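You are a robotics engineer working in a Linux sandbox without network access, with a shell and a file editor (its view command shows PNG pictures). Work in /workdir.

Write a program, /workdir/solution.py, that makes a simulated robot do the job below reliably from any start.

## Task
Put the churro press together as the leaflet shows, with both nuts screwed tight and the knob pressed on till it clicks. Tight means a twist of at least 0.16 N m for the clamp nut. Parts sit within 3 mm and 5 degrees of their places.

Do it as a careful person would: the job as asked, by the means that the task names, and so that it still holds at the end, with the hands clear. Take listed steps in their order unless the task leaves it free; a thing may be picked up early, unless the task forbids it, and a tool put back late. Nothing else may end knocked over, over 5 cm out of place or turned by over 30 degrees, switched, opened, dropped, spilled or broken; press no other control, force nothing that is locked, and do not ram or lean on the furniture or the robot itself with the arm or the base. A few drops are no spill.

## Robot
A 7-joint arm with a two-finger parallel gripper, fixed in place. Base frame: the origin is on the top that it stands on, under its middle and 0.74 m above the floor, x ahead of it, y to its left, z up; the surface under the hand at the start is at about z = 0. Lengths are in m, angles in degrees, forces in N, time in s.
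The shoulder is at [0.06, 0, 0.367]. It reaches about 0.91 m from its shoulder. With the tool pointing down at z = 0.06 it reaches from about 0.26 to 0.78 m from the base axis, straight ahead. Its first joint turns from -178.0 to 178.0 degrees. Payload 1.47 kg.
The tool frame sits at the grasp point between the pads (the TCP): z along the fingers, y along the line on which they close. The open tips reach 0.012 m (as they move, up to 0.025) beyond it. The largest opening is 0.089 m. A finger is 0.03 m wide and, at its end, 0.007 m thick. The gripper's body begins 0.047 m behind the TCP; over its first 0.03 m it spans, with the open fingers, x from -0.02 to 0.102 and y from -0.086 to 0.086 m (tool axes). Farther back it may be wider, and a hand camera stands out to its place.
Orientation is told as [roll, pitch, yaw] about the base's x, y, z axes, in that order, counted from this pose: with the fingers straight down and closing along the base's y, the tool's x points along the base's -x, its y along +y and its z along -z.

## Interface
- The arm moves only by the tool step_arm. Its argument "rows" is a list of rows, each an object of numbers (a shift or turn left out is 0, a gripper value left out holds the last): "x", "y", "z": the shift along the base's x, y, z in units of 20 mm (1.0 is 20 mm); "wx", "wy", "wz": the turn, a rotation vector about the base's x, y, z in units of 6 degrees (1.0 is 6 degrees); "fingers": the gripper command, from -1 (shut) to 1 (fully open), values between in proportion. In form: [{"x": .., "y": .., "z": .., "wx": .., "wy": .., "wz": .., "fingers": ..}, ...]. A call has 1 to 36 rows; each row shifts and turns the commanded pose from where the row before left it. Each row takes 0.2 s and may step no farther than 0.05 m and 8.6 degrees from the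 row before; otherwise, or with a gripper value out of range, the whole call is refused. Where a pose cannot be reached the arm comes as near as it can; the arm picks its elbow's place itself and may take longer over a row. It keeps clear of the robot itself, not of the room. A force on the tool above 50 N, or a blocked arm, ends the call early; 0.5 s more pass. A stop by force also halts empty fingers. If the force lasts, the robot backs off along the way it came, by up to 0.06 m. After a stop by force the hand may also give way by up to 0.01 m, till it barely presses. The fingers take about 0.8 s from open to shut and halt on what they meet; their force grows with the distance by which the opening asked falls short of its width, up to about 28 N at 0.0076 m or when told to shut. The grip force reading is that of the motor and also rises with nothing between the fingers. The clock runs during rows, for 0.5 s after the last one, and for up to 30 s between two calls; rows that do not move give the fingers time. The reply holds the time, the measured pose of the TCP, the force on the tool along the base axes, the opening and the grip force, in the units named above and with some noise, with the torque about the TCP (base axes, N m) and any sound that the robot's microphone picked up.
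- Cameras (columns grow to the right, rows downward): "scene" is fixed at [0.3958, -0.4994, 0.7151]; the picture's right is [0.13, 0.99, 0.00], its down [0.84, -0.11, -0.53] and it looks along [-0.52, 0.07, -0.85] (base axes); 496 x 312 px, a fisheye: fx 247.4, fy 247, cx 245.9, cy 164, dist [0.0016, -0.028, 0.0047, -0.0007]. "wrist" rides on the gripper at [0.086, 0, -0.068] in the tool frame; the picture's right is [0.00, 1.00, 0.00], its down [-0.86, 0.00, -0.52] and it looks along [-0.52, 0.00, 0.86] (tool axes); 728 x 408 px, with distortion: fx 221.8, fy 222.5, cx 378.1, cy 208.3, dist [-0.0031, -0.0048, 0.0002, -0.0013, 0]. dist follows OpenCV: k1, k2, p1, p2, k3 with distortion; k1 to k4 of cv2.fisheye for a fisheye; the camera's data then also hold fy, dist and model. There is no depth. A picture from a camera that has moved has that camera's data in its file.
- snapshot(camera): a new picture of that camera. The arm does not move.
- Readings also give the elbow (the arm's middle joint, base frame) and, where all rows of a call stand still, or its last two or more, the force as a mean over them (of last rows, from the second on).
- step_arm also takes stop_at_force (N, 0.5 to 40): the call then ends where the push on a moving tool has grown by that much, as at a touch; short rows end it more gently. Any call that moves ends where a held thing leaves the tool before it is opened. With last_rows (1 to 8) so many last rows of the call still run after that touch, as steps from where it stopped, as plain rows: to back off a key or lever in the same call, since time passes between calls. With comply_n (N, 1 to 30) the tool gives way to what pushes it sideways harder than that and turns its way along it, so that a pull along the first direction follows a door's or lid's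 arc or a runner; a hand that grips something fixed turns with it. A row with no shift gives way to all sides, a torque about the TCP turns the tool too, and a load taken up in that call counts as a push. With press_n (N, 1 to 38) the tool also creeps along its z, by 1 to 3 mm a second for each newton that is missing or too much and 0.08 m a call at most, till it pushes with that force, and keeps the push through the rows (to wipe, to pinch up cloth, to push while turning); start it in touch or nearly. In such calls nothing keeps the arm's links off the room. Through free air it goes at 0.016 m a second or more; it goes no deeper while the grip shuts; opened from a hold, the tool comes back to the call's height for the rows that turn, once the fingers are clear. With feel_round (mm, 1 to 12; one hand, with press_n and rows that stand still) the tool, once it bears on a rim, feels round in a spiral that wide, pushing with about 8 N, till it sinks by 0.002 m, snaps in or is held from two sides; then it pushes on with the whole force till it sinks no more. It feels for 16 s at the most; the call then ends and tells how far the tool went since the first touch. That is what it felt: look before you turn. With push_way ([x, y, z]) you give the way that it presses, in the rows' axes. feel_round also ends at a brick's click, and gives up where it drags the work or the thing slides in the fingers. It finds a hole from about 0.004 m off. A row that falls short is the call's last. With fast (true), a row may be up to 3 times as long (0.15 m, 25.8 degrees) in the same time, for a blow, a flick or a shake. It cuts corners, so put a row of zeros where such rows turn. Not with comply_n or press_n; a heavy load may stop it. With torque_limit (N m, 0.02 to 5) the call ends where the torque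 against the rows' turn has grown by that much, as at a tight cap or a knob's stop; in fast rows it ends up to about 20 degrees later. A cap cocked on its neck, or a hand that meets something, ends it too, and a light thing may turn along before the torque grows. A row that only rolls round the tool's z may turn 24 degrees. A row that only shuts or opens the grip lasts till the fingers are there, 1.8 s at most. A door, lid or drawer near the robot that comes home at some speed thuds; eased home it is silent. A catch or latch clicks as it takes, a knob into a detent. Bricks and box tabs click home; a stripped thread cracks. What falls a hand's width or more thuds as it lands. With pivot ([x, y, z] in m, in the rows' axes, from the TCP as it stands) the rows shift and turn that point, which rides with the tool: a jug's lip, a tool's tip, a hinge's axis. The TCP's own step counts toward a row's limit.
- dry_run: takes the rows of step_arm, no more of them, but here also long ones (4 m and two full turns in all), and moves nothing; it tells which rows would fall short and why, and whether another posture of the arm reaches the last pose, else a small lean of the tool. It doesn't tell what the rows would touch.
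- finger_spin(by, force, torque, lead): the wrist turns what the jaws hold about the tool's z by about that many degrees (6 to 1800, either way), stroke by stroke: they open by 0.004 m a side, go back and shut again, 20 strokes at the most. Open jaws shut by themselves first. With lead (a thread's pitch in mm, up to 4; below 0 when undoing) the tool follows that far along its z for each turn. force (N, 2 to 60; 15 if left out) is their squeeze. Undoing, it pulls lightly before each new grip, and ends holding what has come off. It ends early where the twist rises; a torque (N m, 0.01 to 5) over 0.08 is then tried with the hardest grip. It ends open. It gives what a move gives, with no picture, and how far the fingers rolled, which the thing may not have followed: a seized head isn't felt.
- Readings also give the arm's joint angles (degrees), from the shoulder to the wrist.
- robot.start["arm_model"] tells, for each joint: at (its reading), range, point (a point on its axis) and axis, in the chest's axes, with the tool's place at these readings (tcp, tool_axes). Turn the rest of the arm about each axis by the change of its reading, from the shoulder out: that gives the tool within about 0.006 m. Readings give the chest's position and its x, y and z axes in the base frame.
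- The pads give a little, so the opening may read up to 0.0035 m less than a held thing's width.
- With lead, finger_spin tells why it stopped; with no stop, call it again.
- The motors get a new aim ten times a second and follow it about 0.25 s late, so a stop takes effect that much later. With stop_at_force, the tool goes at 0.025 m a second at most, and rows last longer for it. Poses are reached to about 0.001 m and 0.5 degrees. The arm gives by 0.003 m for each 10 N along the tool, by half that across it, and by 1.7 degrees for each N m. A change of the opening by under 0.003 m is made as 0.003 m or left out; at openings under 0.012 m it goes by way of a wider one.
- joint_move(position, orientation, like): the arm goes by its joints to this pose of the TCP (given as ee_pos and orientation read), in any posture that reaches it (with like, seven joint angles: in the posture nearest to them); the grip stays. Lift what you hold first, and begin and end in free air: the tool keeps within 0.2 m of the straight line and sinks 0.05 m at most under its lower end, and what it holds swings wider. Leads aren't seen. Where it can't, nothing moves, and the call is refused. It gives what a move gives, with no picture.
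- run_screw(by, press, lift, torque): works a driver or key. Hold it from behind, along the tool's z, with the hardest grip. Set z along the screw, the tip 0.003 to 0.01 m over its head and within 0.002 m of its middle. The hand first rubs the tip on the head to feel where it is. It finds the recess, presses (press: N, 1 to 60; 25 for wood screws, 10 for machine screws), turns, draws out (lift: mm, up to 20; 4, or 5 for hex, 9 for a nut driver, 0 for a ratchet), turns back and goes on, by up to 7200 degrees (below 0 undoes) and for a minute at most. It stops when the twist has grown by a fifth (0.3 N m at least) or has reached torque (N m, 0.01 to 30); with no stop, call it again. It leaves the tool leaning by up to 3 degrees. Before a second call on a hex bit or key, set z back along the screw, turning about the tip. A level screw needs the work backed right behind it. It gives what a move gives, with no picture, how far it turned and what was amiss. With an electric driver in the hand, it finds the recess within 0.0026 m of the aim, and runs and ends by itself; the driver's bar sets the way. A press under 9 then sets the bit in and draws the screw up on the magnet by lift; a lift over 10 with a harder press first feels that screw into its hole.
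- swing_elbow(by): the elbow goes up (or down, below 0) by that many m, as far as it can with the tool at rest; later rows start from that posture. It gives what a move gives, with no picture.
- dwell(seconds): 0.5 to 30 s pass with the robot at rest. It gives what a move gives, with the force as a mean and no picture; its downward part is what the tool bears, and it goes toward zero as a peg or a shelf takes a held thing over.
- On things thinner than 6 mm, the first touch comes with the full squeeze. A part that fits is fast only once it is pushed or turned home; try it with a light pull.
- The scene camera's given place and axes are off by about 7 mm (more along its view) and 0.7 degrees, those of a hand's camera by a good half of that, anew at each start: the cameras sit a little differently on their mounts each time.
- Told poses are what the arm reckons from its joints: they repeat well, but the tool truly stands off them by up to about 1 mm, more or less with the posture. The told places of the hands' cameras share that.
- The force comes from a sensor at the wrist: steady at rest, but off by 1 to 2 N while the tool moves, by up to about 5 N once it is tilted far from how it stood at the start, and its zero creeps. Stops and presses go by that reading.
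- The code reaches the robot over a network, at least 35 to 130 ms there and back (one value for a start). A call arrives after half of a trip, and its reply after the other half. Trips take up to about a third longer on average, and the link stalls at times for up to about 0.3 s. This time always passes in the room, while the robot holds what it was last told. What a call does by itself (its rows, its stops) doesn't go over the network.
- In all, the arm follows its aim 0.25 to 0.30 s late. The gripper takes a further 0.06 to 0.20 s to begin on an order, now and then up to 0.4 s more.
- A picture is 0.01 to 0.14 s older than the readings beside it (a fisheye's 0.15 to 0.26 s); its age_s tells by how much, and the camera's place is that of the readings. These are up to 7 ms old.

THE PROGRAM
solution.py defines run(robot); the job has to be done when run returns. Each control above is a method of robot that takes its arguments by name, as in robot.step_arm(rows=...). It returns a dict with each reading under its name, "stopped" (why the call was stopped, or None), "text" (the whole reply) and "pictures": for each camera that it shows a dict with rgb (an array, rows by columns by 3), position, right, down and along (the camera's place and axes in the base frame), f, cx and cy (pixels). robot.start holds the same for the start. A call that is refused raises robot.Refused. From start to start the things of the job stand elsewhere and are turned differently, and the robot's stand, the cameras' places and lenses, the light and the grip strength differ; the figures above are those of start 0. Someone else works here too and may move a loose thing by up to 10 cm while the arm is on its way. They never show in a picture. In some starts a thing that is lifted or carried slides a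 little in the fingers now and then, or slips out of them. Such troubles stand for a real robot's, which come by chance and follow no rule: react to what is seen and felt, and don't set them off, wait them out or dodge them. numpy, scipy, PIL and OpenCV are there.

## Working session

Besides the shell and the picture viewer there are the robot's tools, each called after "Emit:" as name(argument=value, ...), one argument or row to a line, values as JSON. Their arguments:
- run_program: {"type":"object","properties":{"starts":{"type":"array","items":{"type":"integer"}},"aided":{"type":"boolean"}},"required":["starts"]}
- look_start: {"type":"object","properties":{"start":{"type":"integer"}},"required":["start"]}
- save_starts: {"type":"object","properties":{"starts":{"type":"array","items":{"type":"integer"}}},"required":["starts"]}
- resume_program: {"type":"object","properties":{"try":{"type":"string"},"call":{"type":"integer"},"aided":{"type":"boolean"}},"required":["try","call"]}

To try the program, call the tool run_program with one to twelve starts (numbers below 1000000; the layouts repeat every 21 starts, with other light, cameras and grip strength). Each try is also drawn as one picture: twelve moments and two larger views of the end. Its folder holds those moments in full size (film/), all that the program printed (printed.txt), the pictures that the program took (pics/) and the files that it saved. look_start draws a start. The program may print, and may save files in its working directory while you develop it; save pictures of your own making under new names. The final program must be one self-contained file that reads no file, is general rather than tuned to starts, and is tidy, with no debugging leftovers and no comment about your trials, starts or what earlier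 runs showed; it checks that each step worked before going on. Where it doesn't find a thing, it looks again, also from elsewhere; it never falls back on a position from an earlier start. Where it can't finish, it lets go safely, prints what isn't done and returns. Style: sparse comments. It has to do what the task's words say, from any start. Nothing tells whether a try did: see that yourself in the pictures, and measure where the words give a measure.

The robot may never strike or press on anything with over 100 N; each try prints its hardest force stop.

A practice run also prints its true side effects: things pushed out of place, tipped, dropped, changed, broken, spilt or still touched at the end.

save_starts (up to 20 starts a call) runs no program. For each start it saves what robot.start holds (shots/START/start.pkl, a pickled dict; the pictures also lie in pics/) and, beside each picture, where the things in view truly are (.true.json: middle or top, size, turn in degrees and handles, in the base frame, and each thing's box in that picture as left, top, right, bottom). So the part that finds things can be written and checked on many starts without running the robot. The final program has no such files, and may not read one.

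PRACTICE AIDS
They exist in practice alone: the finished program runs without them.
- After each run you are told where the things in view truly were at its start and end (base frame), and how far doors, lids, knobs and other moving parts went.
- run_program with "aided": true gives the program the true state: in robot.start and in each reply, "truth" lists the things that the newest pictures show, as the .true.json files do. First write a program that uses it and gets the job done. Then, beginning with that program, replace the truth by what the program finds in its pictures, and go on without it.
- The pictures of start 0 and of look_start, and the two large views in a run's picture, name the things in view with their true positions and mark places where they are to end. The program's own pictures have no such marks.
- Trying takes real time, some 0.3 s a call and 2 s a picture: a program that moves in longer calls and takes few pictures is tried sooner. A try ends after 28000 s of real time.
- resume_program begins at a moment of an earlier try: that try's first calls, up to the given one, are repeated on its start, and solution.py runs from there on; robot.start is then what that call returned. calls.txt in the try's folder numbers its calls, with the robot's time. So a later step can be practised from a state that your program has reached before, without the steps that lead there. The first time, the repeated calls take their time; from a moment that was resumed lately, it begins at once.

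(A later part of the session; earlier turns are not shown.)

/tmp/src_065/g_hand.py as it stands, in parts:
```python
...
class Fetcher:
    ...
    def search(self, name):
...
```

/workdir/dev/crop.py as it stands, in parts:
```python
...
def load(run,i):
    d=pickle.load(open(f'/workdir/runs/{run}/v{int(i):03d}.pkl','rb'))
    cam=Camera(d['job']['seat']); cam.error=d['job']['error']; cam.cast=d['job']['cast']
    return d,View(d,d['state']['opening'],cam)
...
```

Emit:
run_program(
  starts=[515,516,517,518,519,520,521,522,523,524],
)

```text
start 515: the program ran to its end; ended at 519 s after 322 calls; force stops 0; side effects: churro seal on the floor; picture: runs/065_start515/film.png
truly, at the start (base frame, m): press stand middle [0.289, 0.213, 0.122], turned -81.0 degrees; drip pan middle [0.432, 0.234, 0.009], turned -2.0 degrees; bridge plate middle [0.098, 0.463, 0.006], turned -113.0 degrees; nozzle holder middle [0.306, 0.69, 0.022], turned 26.0 degrees; star nozzle middle [0.323, 0.436, 0.019], turned 97.0 degrees; seal ring middle [0.33, 0.519, 0.004], turned -126.0 degrees; dough barrel middle [0.504, 0.039, 0.055], turned 69.0 degrees; dough plunger middle [0.462, 0.145, 0.076], turned -100.0 degrees; guide bar middle [0.253, -0.129, 0.007], turned 97.0 degrees; stop collar middle [0.458, -0.034, 0.006], turned 13.0 degrees; clamp nut middle [0.446, 0.341, 0.008], turned 76.0 degrees; clamp nut middle [0.378, -0.215, 0.008], turned 120.0 degrees; palm knob middle [0.384, 0.048, 0.017], turned 169.0 degrees; nozzle rest middle [0.405, 0.44, 0.016], turned 90.0 degrees; churro press leaflet middle [0.592, 0.44, 0.133], turned -90.0 degrees
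truly, at the end (base frame, m): press stand middle [0.289, 0.213, 0.122], turned -81.0 degrees; drip pan middle [0.289, 0.212, 0.024], turned 99.0 degrees; bridge plate middle [0.289, 0.213, 0.081], turned -81.0 degrees; nozzle holder middle [0.289, 0.213, 0.095], turned -1.0 degrees; star nozzle middle [0.29, 0.212, 0.082], turned 85.0 degrees; dough barrel middle [0.504, 0.039, 0.055], turned 69.0 degrees; dough plunger middle [0.462, 0.145, 0.076], turned -100.0 degrees; guide bar middle [0.253, -0.129, 0.007], turned 97.0 degrees; stop collar middle [0.458, -0.034, 0.006], turned 13.0 degrees; clamp nut middle [0.446, 0.341, 0.008], turned 76.0 degrees; clamp nut middle [0.378, -0.215, 0.008], turned 120.0 degrees; palm knob middle [0.384, 0.048, 0.017], turned 169.0 degrees
Setback with the ring: the part slipped out of the fingers.
Stopped: the ring is not to be seen. Not fitted: ring, barrel, plunger, bar, first nut, second nut, collar, knob.

start 516: the program ran to its end; ended at 1287 s after 577 calls; force stops 0; side effects: none; picture: runs/065_start516/film.png
truly, at the start (base frame, m): press stand middle [0.445, 0.091, 0.122], turned -141.0 degrees; drip pan middle [0.662, 0.397, 0.009], turned -11.0 degrees; bridge plate middle [0.498, 0.406, 0.006], turned -135.0 degrees; nozzle holder middle [0.779, 0.306, 0.022], turned -153.0 degrees; star nozzle middle [0.553, 0.243, 0.019], turned 87.0 degrees; seal ring middle [0.738, 0.229, 0.004], turned -55.0 degrees; dough barrel middle [0.386, -0.108, 0.055], turned 1.0 degrees; dough plunger middle [0.237, 0.163, 0.076], turned -179.0 degrees; guide bar middle [0.155, -0.144, 0.007], turned 36.0 degrees; stop collar middle [0.2, -0.233, 0.006], turned 150.0 degrees; clamp nut middle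 [0.57, 0.051, 0.008], turned -150.0 degrees; clamp nut middle [0.312, -0.058, 0.008], turned 57.0 degrees; palm knob middle [0.491, -0.088, 0.017], turned -41.0 degrees; nozzle rest middle [0.668, 0.166, 0.016], turned 45.0 degrees; churro press leaflet middle [0.823, 0.058, 0.133], turned -137.0 degrees
truly, at the end (base frame, m): press stand middle [0.445, 0.091, 0.122], turned -141.0 degrees; drip pan middle [0.444, 0.091, 0.024], turned 39.0 degrees; bridge plate middle [0.444, 0.09, 0.081], turned -141.0 degrees; nozzle holder middle [0.445, 0.091, 0.095], turned -125.0 degrees; dough barrel middle [0.446, 0.091, 0.163], turned 34.0 degrees; guide bar middle [0.444, 0.091, 0.225], turned 38.0 degrees; stop collar middle [0.445, 0.091, 0.238], turned -135.0 degrees; clamp nut middle [0.384, 0.042, 0.24], turned 4.0 degrees; clamp nut middle [0.506, 0.139, 0.24], turned 160.0 degrees; palm knob middle [0.445, 0.091, 0.265], turned -18.0 degrees
Setback with the holder: the part slipped out of the fingers.
The churro press is put together.

start 517: the program ran to its end; ended at 1223 s after 532 calls; force stops 0; side effects: none; picture: runs/065_start517/film.png
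truly, at the start (base frame, m): press stand middle [0.47, -0.129, 0.122], turned -33.0 degrees; drip pan middle [0.318, 0.011, 0.009], turned -41.0 degrees; bridge plate middle [0.2, -0.128, 0.006], turned 141.0 degrees; nozzle holder middle [0.295, 0.142, 0.022], turned 126.0 degrees; star nozzle middle [0.586, -0.024, 0.019], turned -123.0 degrees; seal ring middle [0.177, 0.147, 0.004], turned 92.0 degrees; dough barrel middle [0.714, -0.035, 0.055], turned -73.0 degrees; dough plunger middle [0.72, -0.239, 0.076], turned 70.0 degrees; guide bar middle [0.688, -0.371, 0.007], turned 151.0 degrees; stop collar middle [0.516, -0.339, 0.006], turned -9.0 degrees; clamp nut middle [0.46, 0.063, 0.008], turned 91.0 degrees; clamp nut middle [0.63, -0.108, 0.008], turned 135.0 degrees; palm knob middle [0.802, -0.337, 0.017], turned 20.0 degrees; churro press leaflet middle [0.548, 0.222, 0.133], turned -44.0 degrees; nozzle rest middle [0.4, 0.103, 0.016], turned 135.0 degrees
truly, at the end (base frame, m): press stand middle [0.47, -0.129, 0.122], turned -33.0 degrees; drip pan middle [0.471, -0.129, 0.024], turned -34.0 degrees; bridge plate middle [0.47, -0.129, 0.081], turned 147.0 degrees; nozzle holder middle [0.471, -0.129, 0.095], turned 87.0 degrees; dough barrel middle [0.47, -0.129, 0.163], turned -86.0 degrees; guide bar middle [0.47, -0.13, 0.225], turned 147.0 degrees; stop collar middle [0.471, -0.13, 0.238], turned 8.0 degrees; clamp nut middle [0.535, -0.172, 0.24], turned 155.0 degrees; clamp nut middle [0.404, -0.086, 0.24], turned -153.0 degrees; palm knob middle [0.471, -0.129, 0.265], turned 67.0 degrees
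The churro press is put together.

start 518: the program ran to its end; ended at 1390 s after 662 calls; force stops 0; side effects: none; picture: runs/065_start518/film.png
truly, at the start (base frame, m): press stand middle [0.267, -0.135, 0.122], turned -97.0 degrees; drip pan middle [0.335, 0.064, 0.009], turned 96.0 degrees; bridge plate middle [0.199, 0.141, 0.006], turned -90.0 degrees; nozzle holder middle [0.296, 0.172, 0.022], turned -78.0 degrees; star nozzle middle [0.2, 0.288, 0.019], turned -138.0 degrees; seal ring middle [0.333, 0.271, 0.004], turned -47.0 degrees; dough barrel middle [0.188, -0.402, 0.055], turned 49.0 degrees; dough plunger middle [0.278, -0.434, 0.076], turned -180.0 degrees; guide bar middle [0.067, -0.336, 0.007], turned -71.0 degrees; stop collar middle [0.439, -0.144, 0.006], turned -85.0 degrees; clamp nut middle [0.315, 0.368, 0.008], turned -167.0 degrees; clamp nut middle [0.369, -0.297, 0.008], turned -32.0 degrees; palm knob middle [0.436, -0.369, 0.017], turned -125.0 degrees; churro press leaflet middle [0.564, 0.144, 0.133], turned -90.0 degrees; nozzle rest middle [0.405, 0.09, 0.016], turned 90.0 degrees
truly, at the end (base frame, m): press stand middle [0.267, -0.135, 0.122], turned -97.0 degrees; drip pan middle [0.267, -0.135, 0.024], turned -97.0 degrees; bridge plate middle [0.267, -0.134, 0.081], turned -97.0 degrees; nozzle holder middle [0.267, -0.134, 0.095], turned -143.0 degrees; dough barrel middle [0.268, -0.135, 0.163], turned 87.0 degrees; guide bar middle [0.267, -0.136, 0.225], turned -97.0 degrees; stop collar middle [0.268, -0.136, 0.238], turned -111.0 degrees; clamp nut middle [0.277, -0.058, 0.24], turned 155.0 degrees; clamp nut middle [0.257, -0.212, 0.24], turned 42.0 degrees; palm knob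 middle [0.267, -0.135, 0.265], turned -112.0 degrees
Setback with the plate: the part slipped out of the fingers.
Setback with the plate: the part slipped out of the fingers.
Setback with the plunger: the part slipped out of the fingers.
The churro press is put together.

start 519: the program ran to its end; ended at 1631 s after 712 calls; force stops 0; side effects: none; picture: runs/065_start519/film.png
truly, at the start (base frame, m): press stand middle [0.222, -0.116, 0.122], turned -105.0 degrees; drip pan middle [0.269, 0.072, 0.009], turned -90.0 degrees; bridge plate middle [0.166, 0.156, 0.006], turned -98.0 degrees; nozzle holder middle [0.388, 0.171, 0.022], turned 1.0 degrees; star nozzle middle [0.439, -0.191, 0.019], turned -157.0 degrees; seal ring middle [0.344, 0.334, 0.004], turned -100.0 degrees; dough barrel middle [0.431, -0.322, 0.055], turned -157.0 degrees; dough plunger middle [0.235, -0.571, 0.076], turned 127.0 degrees; guide bar middle [0.162, -0.357, 0.007], turned -105.0 degrees; stop collar middle [0.355, -0.45, 0.006], turned -6.0 degrees; clamp nut middle [0.273, 0.295, 0.008], turned -117.0 degrees; palm knob middle [0.298, -0.322, 0.017], turned 136.0 degrees; churro press leaflet middle [0.542, 0.09, 0.133], turned -90.0 degrees; nozzle rest middle [0.355, 0.09, 0.016], turned 90.0 degrees
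truly, at the end (base frame, m): press stand middle [0.222, -0.116, 0.122], turned -105.0 degrees; drip pan middle [0.222, -0.115, 0.024], turned -105.0 degrees; bridge plate middle [0.222, -0.115, 0.081], turned 75.0 degrees; nozzle holder middle [0.222, -0.116, 0.095], turned 128.0 degrees; dough barrel middle [0.223, -0.117, 0.163], turned 169.0 degrees; guide bar middle [0.222, -0.116, 0.225], turned -105.0 degrees; stop collar middle [0.223, -0.116, 0.238], turned -17.0 degrees; clamp nut middle [0.241, -0.041, 0.24], turned 132.0 degrees; clamp nut middle [0.202, -0.192, 0.24], turned -24.0 degrees; palm knob middle [0.223, -0.116, 0.265], turned 122.0 degrees
Setback with the plunger: the part slipped out of the fingers.
Setback with the plunger: the part slipped out of the fingers.
The churro press is put together.

start 520: the program ran to its end; ended at 1225 s after 541 calls; force stops 0; side effects: none; picture: runs/065_start520/film.png
truly, at the start (base frame, m): press stand middle [0.321, -0.305, 0.122], turned -156.0 degrees; drip pan middle [0.318, -0.129, 0.009], turned 144.0 degrees; bridge plate middle [0.187, -0.041, 0.006], turned -111.0 degrees; nozzle holder middle [0.31, 0.077, 0.022], turned -169.0 degrees; star nozzle middle [0.323, -0.022, 0.019], turned -20.0 degrees; seal ring middle [0.399, 0.093, 0.004], turned -40.0 degrees; dough barrel middle [0.513, -0.357, 0.055], turned -176.0 degrees; dough plunger middle [0.501, -0.568, 0.076], turned 59.0 degrees; guide bar middle [0.042, -0.342, 0.007], turned 33.0 degrees; stop collar middle [0.445, -0.457, 0.006], turned 112.0 degrees; clamp nut middle [0.245, 0.209, 0.008], turned -94.0 degrees; clamp nut middle [0.347, -0.483, 0.008], turned 61.0 degrees; palm knob middle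 [0.279, -0.474, 0.017], turned 105.0 degrees
truly, at the end (base frame, m): press stand middle [0.321, -0.305, 0.122], turned -156.0 degrees; drip pan middle [0.322, -0.304, 0.024], turned -156.0 degrees; bridge plate middle [0.321, -0.304, 0.081], turned 23.0 degrees; nozzle holder middle [0.323, -0.305, 0.095], turned 139.0 degrees; dough barrel middle [0.323, -0.304, 0.163], turned 175.0 degrees; dough plunger middle [0.322, -0.304, 0.184], turned 58.0 degrees; guide bar middle [0.321, -0.304, 0.225], turned -156.0 degrees; stop collar middle [0.322, -0.303, 0.238], turned 110.0 degrees; clamp nut middle [0.392, -0.274, 0.24], turned -106.0 degrees; clamp nut middle [0.249, -0.336, 0.24], turned 109.0 degrees; palm knob middle [0.322, -0.304, 0.265], turned 121.0 degrees
The churro press is put together.

start 521: the program ran to its end; ended at 1059 s after 449 calls; force stops 0; side effects: none; picture: runs/065_start521/film.png
truly, at the start (base frame, m): press stand middle [0.504, -0.14, 0.122], turned 134.0 degrees; drip pan middle [0.343, -0.034, 0.009], turned -20.0 degrees; bridge plate middle [0.31, -0.154, 0.006], turned -48.0 degrees; nozzle holder middle [0.354, 0.119, 0.022], turned -119.0 degrees; star nozzle middle [0.662, -0.043, 0.019], turned -125.0 degrees; seal ring middle [0.419, 0.173, 0.004], turned 140.0 degrees; dough barrel middle [0.634, -0.287, 0.055], turned 150.0 degrees; dough plunger middle [0.806, -0.033, 0.076], turned -1.0 degrees; guide bar middle [0.56, -0.492, 0.007], turned 112.0 degrees; stop collar middle [0.703, -0.325, 0.006], turned 92.0 degrees; clamp nut middle [0.257, 0.087, 0.008], turned 109.0 degrees; clamp nut middle [0.567, -0.339, 0.008], turned 107.0 degrees; palm knob middle [0.585, -0.009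, 0.017], turned 116.0 degrees
truly, at the end (base frame, m): press stand middle [0.504, -0.14, 0.122], turned 134.0 degrees; drip pan middle [0.504, -0.14, 0.024], turned -46.0 degrees; bridge plate middle [0.504, -0.139, 0.081], turned -46.0 degrees; nozzle holder middle [0.503, -0.139, 0.095], turned -161.0 degrees; dough barrel middle [0.504, -0.139, 0.163], turned 159.0 degrees; guide bar middle [0.504, -0.14, 0.225], turned 134.0 degrees; stop collar middle [0.504, -0.14, 0.238], turned 99.0 degrees; clamp nut middle [0.45, -0.084, 0.24], turned 147.0 degrees; clamp nut middle [0.558, -0.196, 0.24], turned -164.0 degrees; palm knob middle [0.504, -0.14, 0.265], turned 100.0 degrees
The churro press is put together.

start 522: the program ran to its end; ended at 1157 s after 499 calls; force stops 0; side effects: none; picture: runs/065_start522/film.png
truly, at the start (base frame, m): press stand middle [0.539, -0.092, 0.122], turned 49.0 degrees; drip pan middle [0.298, 0.221, 0.009], turned 131.0 degrees; bridge plate middle [0.21, 0.042, 0.006], turned -32.0 degrees; nozzle holder middle [0.26, 0.336, 0.022], turned -102.0 degrees; star nozzle middle [0.38, -0.037, 0.019], turned -143.0 degrees; seal ring middle [0.371, 0.084, 0.004], turned -174.0 degrees; dough barrel middle [0.69, -0.186, 0.055], turned -31.0 degrees; dough plunger middle [0.832, -0.073, 0.076], turned 17.0 degrees; guide bar middle [0.57, -0.312, 0.007], turned 32.0 degrees; stop collar middle [0.745, -0.048, 0.006], turned 168.0 degrees; clamp nut middle [0.426, -0.285, 0.008], turned 140.0 degrees; palm knob middle [0.629, -0.4, 0.017], turned 147.0 degrees; nozzle rest middle [0.4, 0.173, 0.016], turned 135.0 degrees; churro press leaflet middle [0.532, 0.305, 0.133], turned -45.0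 degrees
truly, at the end (base frame, m): press stand middle [0.539, -0.092, 0.122], turned 49.0 degrees; drip pan middle [0.54, -0.092, 0.024], turned 50.0 degrees; bridge plate middle [0.539, -0.093, 0.081], turned -130.0 degrees; nozzle holder middle [0.539, -0.093, 0.095], turned 162.0 degrees; dough barrel middle [0.539, -0.093, 0.163], turned -26.0 degrees; dough plunger middle [0.539, -0.093, 0.184], turned 10.0 degrees; guide bar middle [0.54, -0.092, 0.225], turned 49.0 degrees; stop collar middle [0.54, -0.093, 0.238], turned 163.0 degrees; clamp nut middle [0.488, -0.152, 0.24], turned 37.0 degrees; clamp nut middle [0.59, -0.033, 0.24], turned -111.0 degrees; palm knob middle [0.539, -0.093, 0.265], turned 172.0 degrees
The churro press is put together.

start 523: the program ran to its end; ended at 1199 s after 514 calls; force stops 0; side effects: none; picture: runs/065_start523/film.png
truly, at the start (base frame, m): press stand middle [0.341, -0.35, 0.122], turned -151.0 degrees; drip pan middle [0.334, -0.13, 0.009], turned -77.0 degrees; bridge plate middle [0.181, -0.105, 0.006], turned -97.0 degrees; nozzle holder middle [0.39, 0.127, 0.022], turned 176.0 degrees; star nozzle middle [0.431, -0.176, 0.023], turned -56.0 degrees; seal ring middle [0.437, -0.082, 0.004], turned -146.0 degrees; dough barrel middle [0.31, -0.508, 0.055], turned 101.0 degrees; dough plunger middle [0.148, -0.485, 0.076], turned 53.0 degrees; guide bar middle [0.133, -0.654, 0.007], turned 10.0 degrees; stop collar middle [0.372, -0.753, 0.006], turned 163.0 degrees; clamp nut middle [0.357, -0.007, 0.008], turned 3.0 degrees; palm knob middle [0.232, -0.55, 0.017], turned -152.0 degrees
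truly, at the end (base frame, m): press stand middle [0.341, -0.349, 0.122], turned -151.0 degrees; drip pan middle [0.342, -0.349, 0.024], turned 29.0 degrees; bridge plate middle [0.341, -0.349, 0.081], turned -151.0 degrees; nozzle holder middle [0.341, -0.348, 0.095], turned 135.0 degrees; dough barrel middle [0.341, -0.348, 0.163], turned 130.0 degrees; dough plunger middle [0.342, -0.349, 0.184], turned 82.0 degrees; guide bar middle [0.341, -0.348, 0.225], turned -151.0 degrees; stop collar middle [0.342, -0.349, 0.238], turned -138.0 degrees; clamp nut middle [0.409, -0.312, 0.24], turned 38.0 degrees; clamp nut middle [0.273, -0.387, 0.24], turned -67.0 degrees; palm knob middle [0.342, -0.349, 0.265], turned -129.0 degrees; nozzle rest middle [0.431, -0.176, 0.016], turned 124.0 degrees
The churro press is put together.

start 524: the program ran to its end; ended at 1213 s after 536 calls; force stops 0; side effects: none; picture: runs/065_start524/film.png
truly, at the start (base frame, m): press stand middle [0.289, -0.179, 0.122], turned -86.0 degrees; drip pan middle [0.305, 0.025, 0.009], turned -66.0 degrees; bridge plate middle [0.173, 0.049, 0.006], turned -105.0 degrees; nozzle holder middle [0.171, 0.262, 0.022], turned 21.0 degrees; star nozzle middle [0.322, 0.17, 0.019], turned 127.0 degrees; seal ring middle [0.397, 0.261, 0.004], turned -83.0 degrees; dough barrel middle [0.447, -0.061, 0.055], turned 172.0 degrees; dough plunger middle [0.41, -0.206, 0.076], turned -163.0 degrees; guide bar middle [0.187, -0.518, 0.007], turned -81.0 degrees; stop collar middle [0.264, -0.385, 0.006], turned 46.0 degrees; clamp nut middle [0.409, 0.184, 0.008], turned 167.0 degrees; clamp nut middle [0.127, -0.258, 0.008], turned -3.0 degrees; palm knob middle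 [0.04, -0.293, 0.017], turned 15.0 degrees
truly, at the end (base frame, m): press stand middle [0.289, -0.179, 0.122], turned -86.0 degrees; drip pan middle [0.288, -0.179, 0.024], turned -86.0 degrees; bridge plate middle [0.289, -0.178, 0.081], turned 93.0 degrees; nozzle holder middle [0.288, -0.178, 0.095], turned -84.0 degrees; dough barrel middle [0.288, -0.179, 0.163], turned 171.0 degrees; guide bar middle [0.288, -0.179, 0.225], turned -86.0 degrees; stop collar middle [0.289, -0.179, 0.238], turned 70.0 degrees; clamp nut middle [0.294, -0.257, 0.24], turned 149.0 degrees; clamp nut middle [0.284, -0.101, 0.24], turned 108.0 degrees; palm knob middle [0.289, -0.179, 0.265], turned 69.0 degrees
The churro press is put together.
```

```bash
cd /workdir; grep -n dwell runs/065_start515/calls.txt; ls runs/065_start515 | head; ls runs/065_start515/pics | grep png | sed -n '28,50p' | tr '\n' ' '; sed -n '175,215p' runs/065_start515/calls.txt | tr '\n' ';'
```

```text
139:139 249.4 s dwell
207:207 372.2 s dwell
calls.txt
film
film.png
pics
printed.txt
solution.py
144_wrist.png 148_wrist.png 152_wrist.png 156_wrist.png 170_wrist.png 174_wrist.png 178_wrist.png 186_wrist.png 189_wrist.png 197_wrist.png 200_wrist.png 204_wrist.png 208_wrist.png 216_wrist.png 225_wrist.png 228_wrist.png 232_wrist.png 236_wrist.png 249_wrist.png 252_wrist.png 256_wrist.png 259_wrist.png 263_wrist.png 175 316.3 s step_arm;176 317.5 s step_arm;177 317.6 s snapshot;178 319.2 s step_arm;179 319.7 s dry_run;180 323.2 s step_arm;181 325.2 s step_arm;182 326.2 s step_arm;183 333.8 s step_arm;184 333.8 s snapshot;185 335.3 s step_arm;186 337.2 s step_arm;187 338.1 s step_arm;188 338.9 s step_arm;189 339.9 s step_arm;190 341.1 s step_arm;191 342.0 s step_arm;192 342.8 s step_arm;193 342.9 s snapshot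;194 343.8 s dry_run;195 347.3 s step_arm;196 347.4 s snapshot;197 348.3 s step_arm;198 359.0 s step_arm;199 359.1 s snapshot;200 360.1 s step_arm;201 363.4 s step_arm;202 364.8 s step_arm;203 364.9 s snapshot;204 366.5 s step_arm;205 367.1 s dry_run;206 370.6 s step_arm;207 372.2 s dwell;208 373.9 s step_arm;209 375.9 s step_arm;210 377.3 s step_arm;211 379.5 s step_arm;212 381.1 s step_arm;213 382.2 s joint_move;214 383.3 s step_arm;215 383.4 s snapshot;
```

View /workdir/runs/065_start515/film.png

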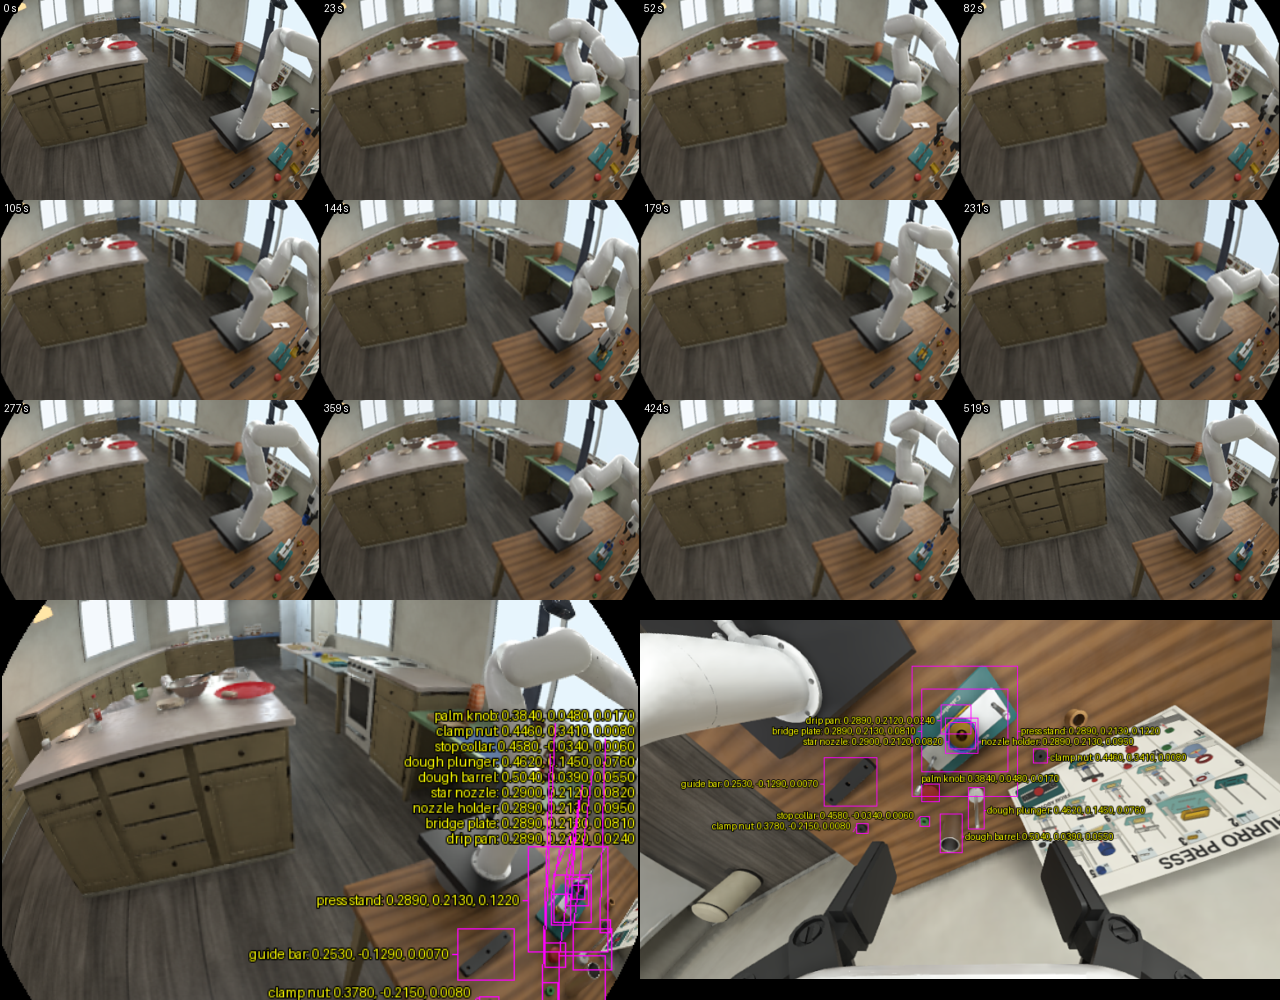

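```bash
cd /workdir; cat > /tmp/falls.py <<'E'
import glob,re,pickle,os,numpy as np
rows=[]
for log in sorted(glob.glob('/workdir/runs/0[2-6]*/log.txt')):
    L=open(log).read().split('\n'); run=os.path.dirname(log)
    part=None; prev=None
    for i,l in enumerate(L):
        if l.startswith('> fit_part'): part=l[11:].strip()
        m=re.match(r'   #\d+ step_ (\d+).* t (\S+) (\[.*?\])',l)
        if m and 'left the tool' in l and part:
            p=np.array(eval(m[3])); end=None; n=0
            for k in L[i:]:
                if k.startswith('> close_on'): break
                if mm:=re.search(r'picture v(\d+)',k):
                    f=f'{run}/v{mm[1]}.pkl'
                    if not os.path.exists(f): break
                    ts=[t for t in pickle.load(open(f,'rb')).get('truth') or [] if part.split()[-1]==t['name'].split()[-1] and t['centre'][2]<0.2]
                    n+=1
                    if ts:
                        t=min(ts,key=lambda t:np.linalg.norm(t['centre'][:2]-p[:2])); end=t; break
                    if n>12: break
            row=re.search(r'stop (\d+)',l)
            rows.append((part.split()[-1],p[2],np.linalg.norm(end['centre'][:2]-p[:2]) if end else np.nan,end and end['tilt'],os.path.basename(run)))
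for name in sorted({r[0] for r in rows}):
    print(name,' '.join('%d:%s'%(r[1]*100,'%d'%(r[2]*100) if r[2]==r[2] else '?') for r in sorted(rows,key=lambda r:r[1]) if r[0]==name))
print(len(rows))
E
python3 /tmp/falls.py
```

```text
bar 6:0 6:0 7:2 7:0 7:2 9:2 10:4 10:5 10:6 10:5 13:0 19:? 24:? 27:11 31:? 33:?
barrel 11:14 11:1 15:? 17:13 17:4 18:5 18:23 21:0 24:13
collar 7:0 7:0 7:? 10:6 12:1 13:4 13:0
holder 4:1 6:0 9:0 10:8 10:? 12:7 12:? 14:1 18:6 26:1 32:?
knob 8:? 8:5 8:5 9:2 10:4 10:2 10:10 11:6 11:22 11:14 11:13 13:? 17:7 26:11 29:? 32:36
nozzle 7:0 8:4 9:0 9:1 10:7 12:7 12:5 12:7 12:8 12:7 12:6 13:2 17:9 17:1 21:1 22:6 22:3
nut 7:5 9:21 10:11 10:14 26:43
pan 7:1 7:0 7:2 9:? 10:7 11:? 11:6 12:? 15:2 15:2 19:1 20:2 20:1 22:2 22:2 29:2 32:? 33:?
plate 5:4 6:2 6:2 6:1 6:3 7:1 7:6 9:7 10:3 10:4 10:? 12:2 15:? 16:2 16:2 16:6 17:3 22:? 28:2 28:1 28:2 31:4 31:20 32:? 33:?
plunger 18:0 19:0 19:? 22:18 22:8 22:17 37:12 40:8 43:?
ring 3:0 3:0 3:0 3:0 3:1 6:0 6:0 7:0 9:4 13:4 14:9 17:0 18:13 21:? 22:3 31:14
149
```

```bash
cd /workdir && cmp solution.py /tmp/final_065.py && echo SAME && wc -l solution.py && python3 -m py_compile solution.py && echo COMPILES && grep -nE "open\(|np\.load|np\.save|imwrite|imread|pickle|truth|\.json" solution.py | head -20; echo ---; grep -nE "^\s*(import|from) " solution.py; echo ---; grep -nE "#" solution.py | head -60
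```

```text
SAME
1979 solution.py
COMPILES
1197:def way_into_open(name, pose, table, last):
1510:        shift = self.vain_drag = way_into_open(name, pose, table, self.vain_drag)
---
2:from collections import namedtuple
3:from contextlib import suppress
4:from functools import cached_property, lru_cache
5:from itertools import islice, product
6:from operator import itemgetter
8:import cv2
9:import numpy as np
10:from scipy.ndimage import gaussian_filter1d
11:from scipy.spatial.transform import Rotation
---
14:DOWN = np.diag([1.0, -1.0, -1.0])  # fingers down, camera towards +x
23:# ---------------------------------------------------------------- geometry
107:# ---------------------------------------------------------------- the robot's body
199:# ---------------------------------------------------------------- moving
245:    turning = (0.32 if abs(a[0] - b[0]) > 0.3 else 0, inside)  # the elbow strays in tight turns
352:# ---------------------------------------------------------------- the parts
353:# Each has its origin under its middle and x along its length.
474:# ---------------------------------------------------------------- seeing
477:        'green': (-0.35, -0.42), 'red': (0.7, -0.14), 'yellow': (0.2, -0.92)}  # log(R/G), log(B/G)
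574:        maps['dim'] = maps['dark'] | maps['wood'] & (light < -0.5)  # a dark flank mirrors the table
812:# ---------------------------------------------------------------- what lies where
817:IN_REST, ON_STAND = 0.004, 0.011  # how high the nozzle hangs in its rest, and a part lies on or against the stand
818:SURE, THIN_RIMS = 0.42, {'barrel': 0.2, 'rest': 0.12}  # the least scores of a match
935:        # The leaflet leans at one side of the table, with the wall behind it.
985:        if len(shape(name).tilts) > 1 and (score < SURE or name == 'plunger'):  # its disc shows however it lies
1050:        if not upright(pose) or self.askew(name) or abs(closing[2]) > 0.15:  # slanted pads tip it
1056:# ---------------------------------------------------------------- choosing grips and ways
1058:Grip = namedtuple('Grip', 'at facing width tip spare fits')  # fits: good for putting the part in
1245:                    jerky = max(0, 25 - abs(posture(hand).joints[5])) / 3 + 12 * wrung(hand)  # with the wrist straight
1339:# ---------------------------------------------------------------- fetching parts
1562:            if alike and 0.5 < abs(turn) < 1.1:  # a small part's turn reads differently from different sides
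1662:# ---------------------------------------------------------------- putting the press together
1664:Step = namedtuple('Step', 'name entry seat into')  # heights of the part's foot, and what it goes into or onto
1672:DROPPED_IN = ('nozzle', 'ring')  # the fingers have no room in the holder
1675:SLACK = {'plunger': 0.02, 'knob': 0.005}  # how far short of its goal a part counts as in
1705:                cramp = max(0, 0.225 - gap(hand, frame(SHOULDER))) / 0.003  # the elbow is at its stop there
1740:            tips = self.arm.pose[2, 3] - tip_reach(self.arm.opening)  # they land first if the part has slid up
1751:            if self.name in NUT_POSTS and self.arm.reading['ft_force'][2] < -4:  # the thread holds it
1815:            arm.brushed, arm.holding = True, arm.grips(shape(self.name).height)  # it may have tipped over in the fingers
1864:        if step.name in DROPPED_IN:  # their edges are hard to tell from the holder's
```

```bash
cd /workdir && grep -nE "print\(" solution.py; echo ---; grep -niE "trial|start [0-9]|earlier run|debug|TODO" solution.py | head; echo ---; tail -90 solution.py
```

```text
1949:                    print(f'The {step.name} was felt to go in and lies nowhere else, but is not seen at its place.')
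1957:            print(f'Setback with the {step.name}: {trouble}.')
1976:        print('The churro press is put together.')
1978:        print(f'Stopped: {failure}. Not fitted: {", ".join(step.name for step in steps)}.')
---
---
    def regrip(self, step):
        """Closes the fingers anew where a nut or the knob sits on its pin; True if it is there."""
        arm = self.arm
        place = flat(*self.aim_of(step)[:2, 3], heading(arm.aim), (ON_PIN[step.name] + step.seat) / 2)
        hand = place @ hand_for(self.grip._replace(facing=0))
        self.let_go()
        arm.move(raised(hand, max(arm.aim[2, 3] - hand[2, 3], 0.003)), 0.004)
        if arm.move(hand, 0.004, still=1, stop_at_force=4):
            arm.grip(self.grip.width - 0.012)
            if arm.grips(self.grip.width):
                self.held, arm.holding = inverse(hand) @ place, True
                return True
            self.let_go()
        return False

    def put_away(self):
        """Puts the held part on the table: at a free spot, else straight down; one that sticks in the press stays."""
        arm = self.arm
        arm.aim = arm.pose
        clear = raised(arm.aim, max(0.0, 0.272 - self.foot()))
        if gap(arm.aim, self.stand) > 0.1 or arm.move(clear, 0.005, stop_at_force=6):
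            with suppress(Failed):
                self.set_down(lowest=0.3)
            if arm.holding:
                arm.move(raised(arm.aim, -arm.aim[2, 3]), 0.004, stop_at_force=2.5)
        if arm.holding:
            self.let_go()

    def mend(self, step):
        """Gets over a slip or a setback; True if the part then sits at its place."""
        arm = self.arm
        arm.rest(1)
        if arm.holding:
            self.put_away()
        if step.name in self.table.things:
            self.table.doubt(step.name)
            self.follow_stand()
            return False
        if self.name != step.name or gap(arm.pose @ self.held, self.place_of(step)) > 0.01:
            return False
        if step.name in ON_PIN:
            if not self.regrip(step):
                return False
            self.finish(step)
        return self.sits(step)

    def fit_part(self, step):
        trouble = None
        for _ in range(7):
            try:
                if trouble and self.mend(step):
                    return
                self.take(step.name)
                self.put_in(step)
                if self.sits(step):
                    return
                self.follow_stand()
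                self.table.fitted[step.name] = self.aim_of(step)
                if not self.search(step.name):
                    print(f'The {step.name} was felt to go in and lies nowhere else, but is not seen at its place.')
                    return
                del self.table.fitted[step.name]
                trouble = Failed(f'the {step.name} does not stay at its place')
            except Lost:
                raise
            except Failed as failure:
                trouble = failure
            print(f'Setback with the {step.name}: {trouble}.')
        raise trouble

    def leave(self):
        """Ends with the hand empty and clear of the work."""
        with suppress(Exception):
            if self.arm.holding:
                self.put_away()
        with suppress(Exception):
            self.rise()


def run(robot):
    job, steps = Job(robot), list(STEPS)
    try:
        job.get_bearings()
        while steps:
            job.fit_part(steps[0])
            del steps[0]
        print('The churro press is put together.')
    except Exception as failure:
        print(f'Stopped: {failure}. Not fitted: {", ".join(step.name for step in steps)}.')
    job.leave()
```

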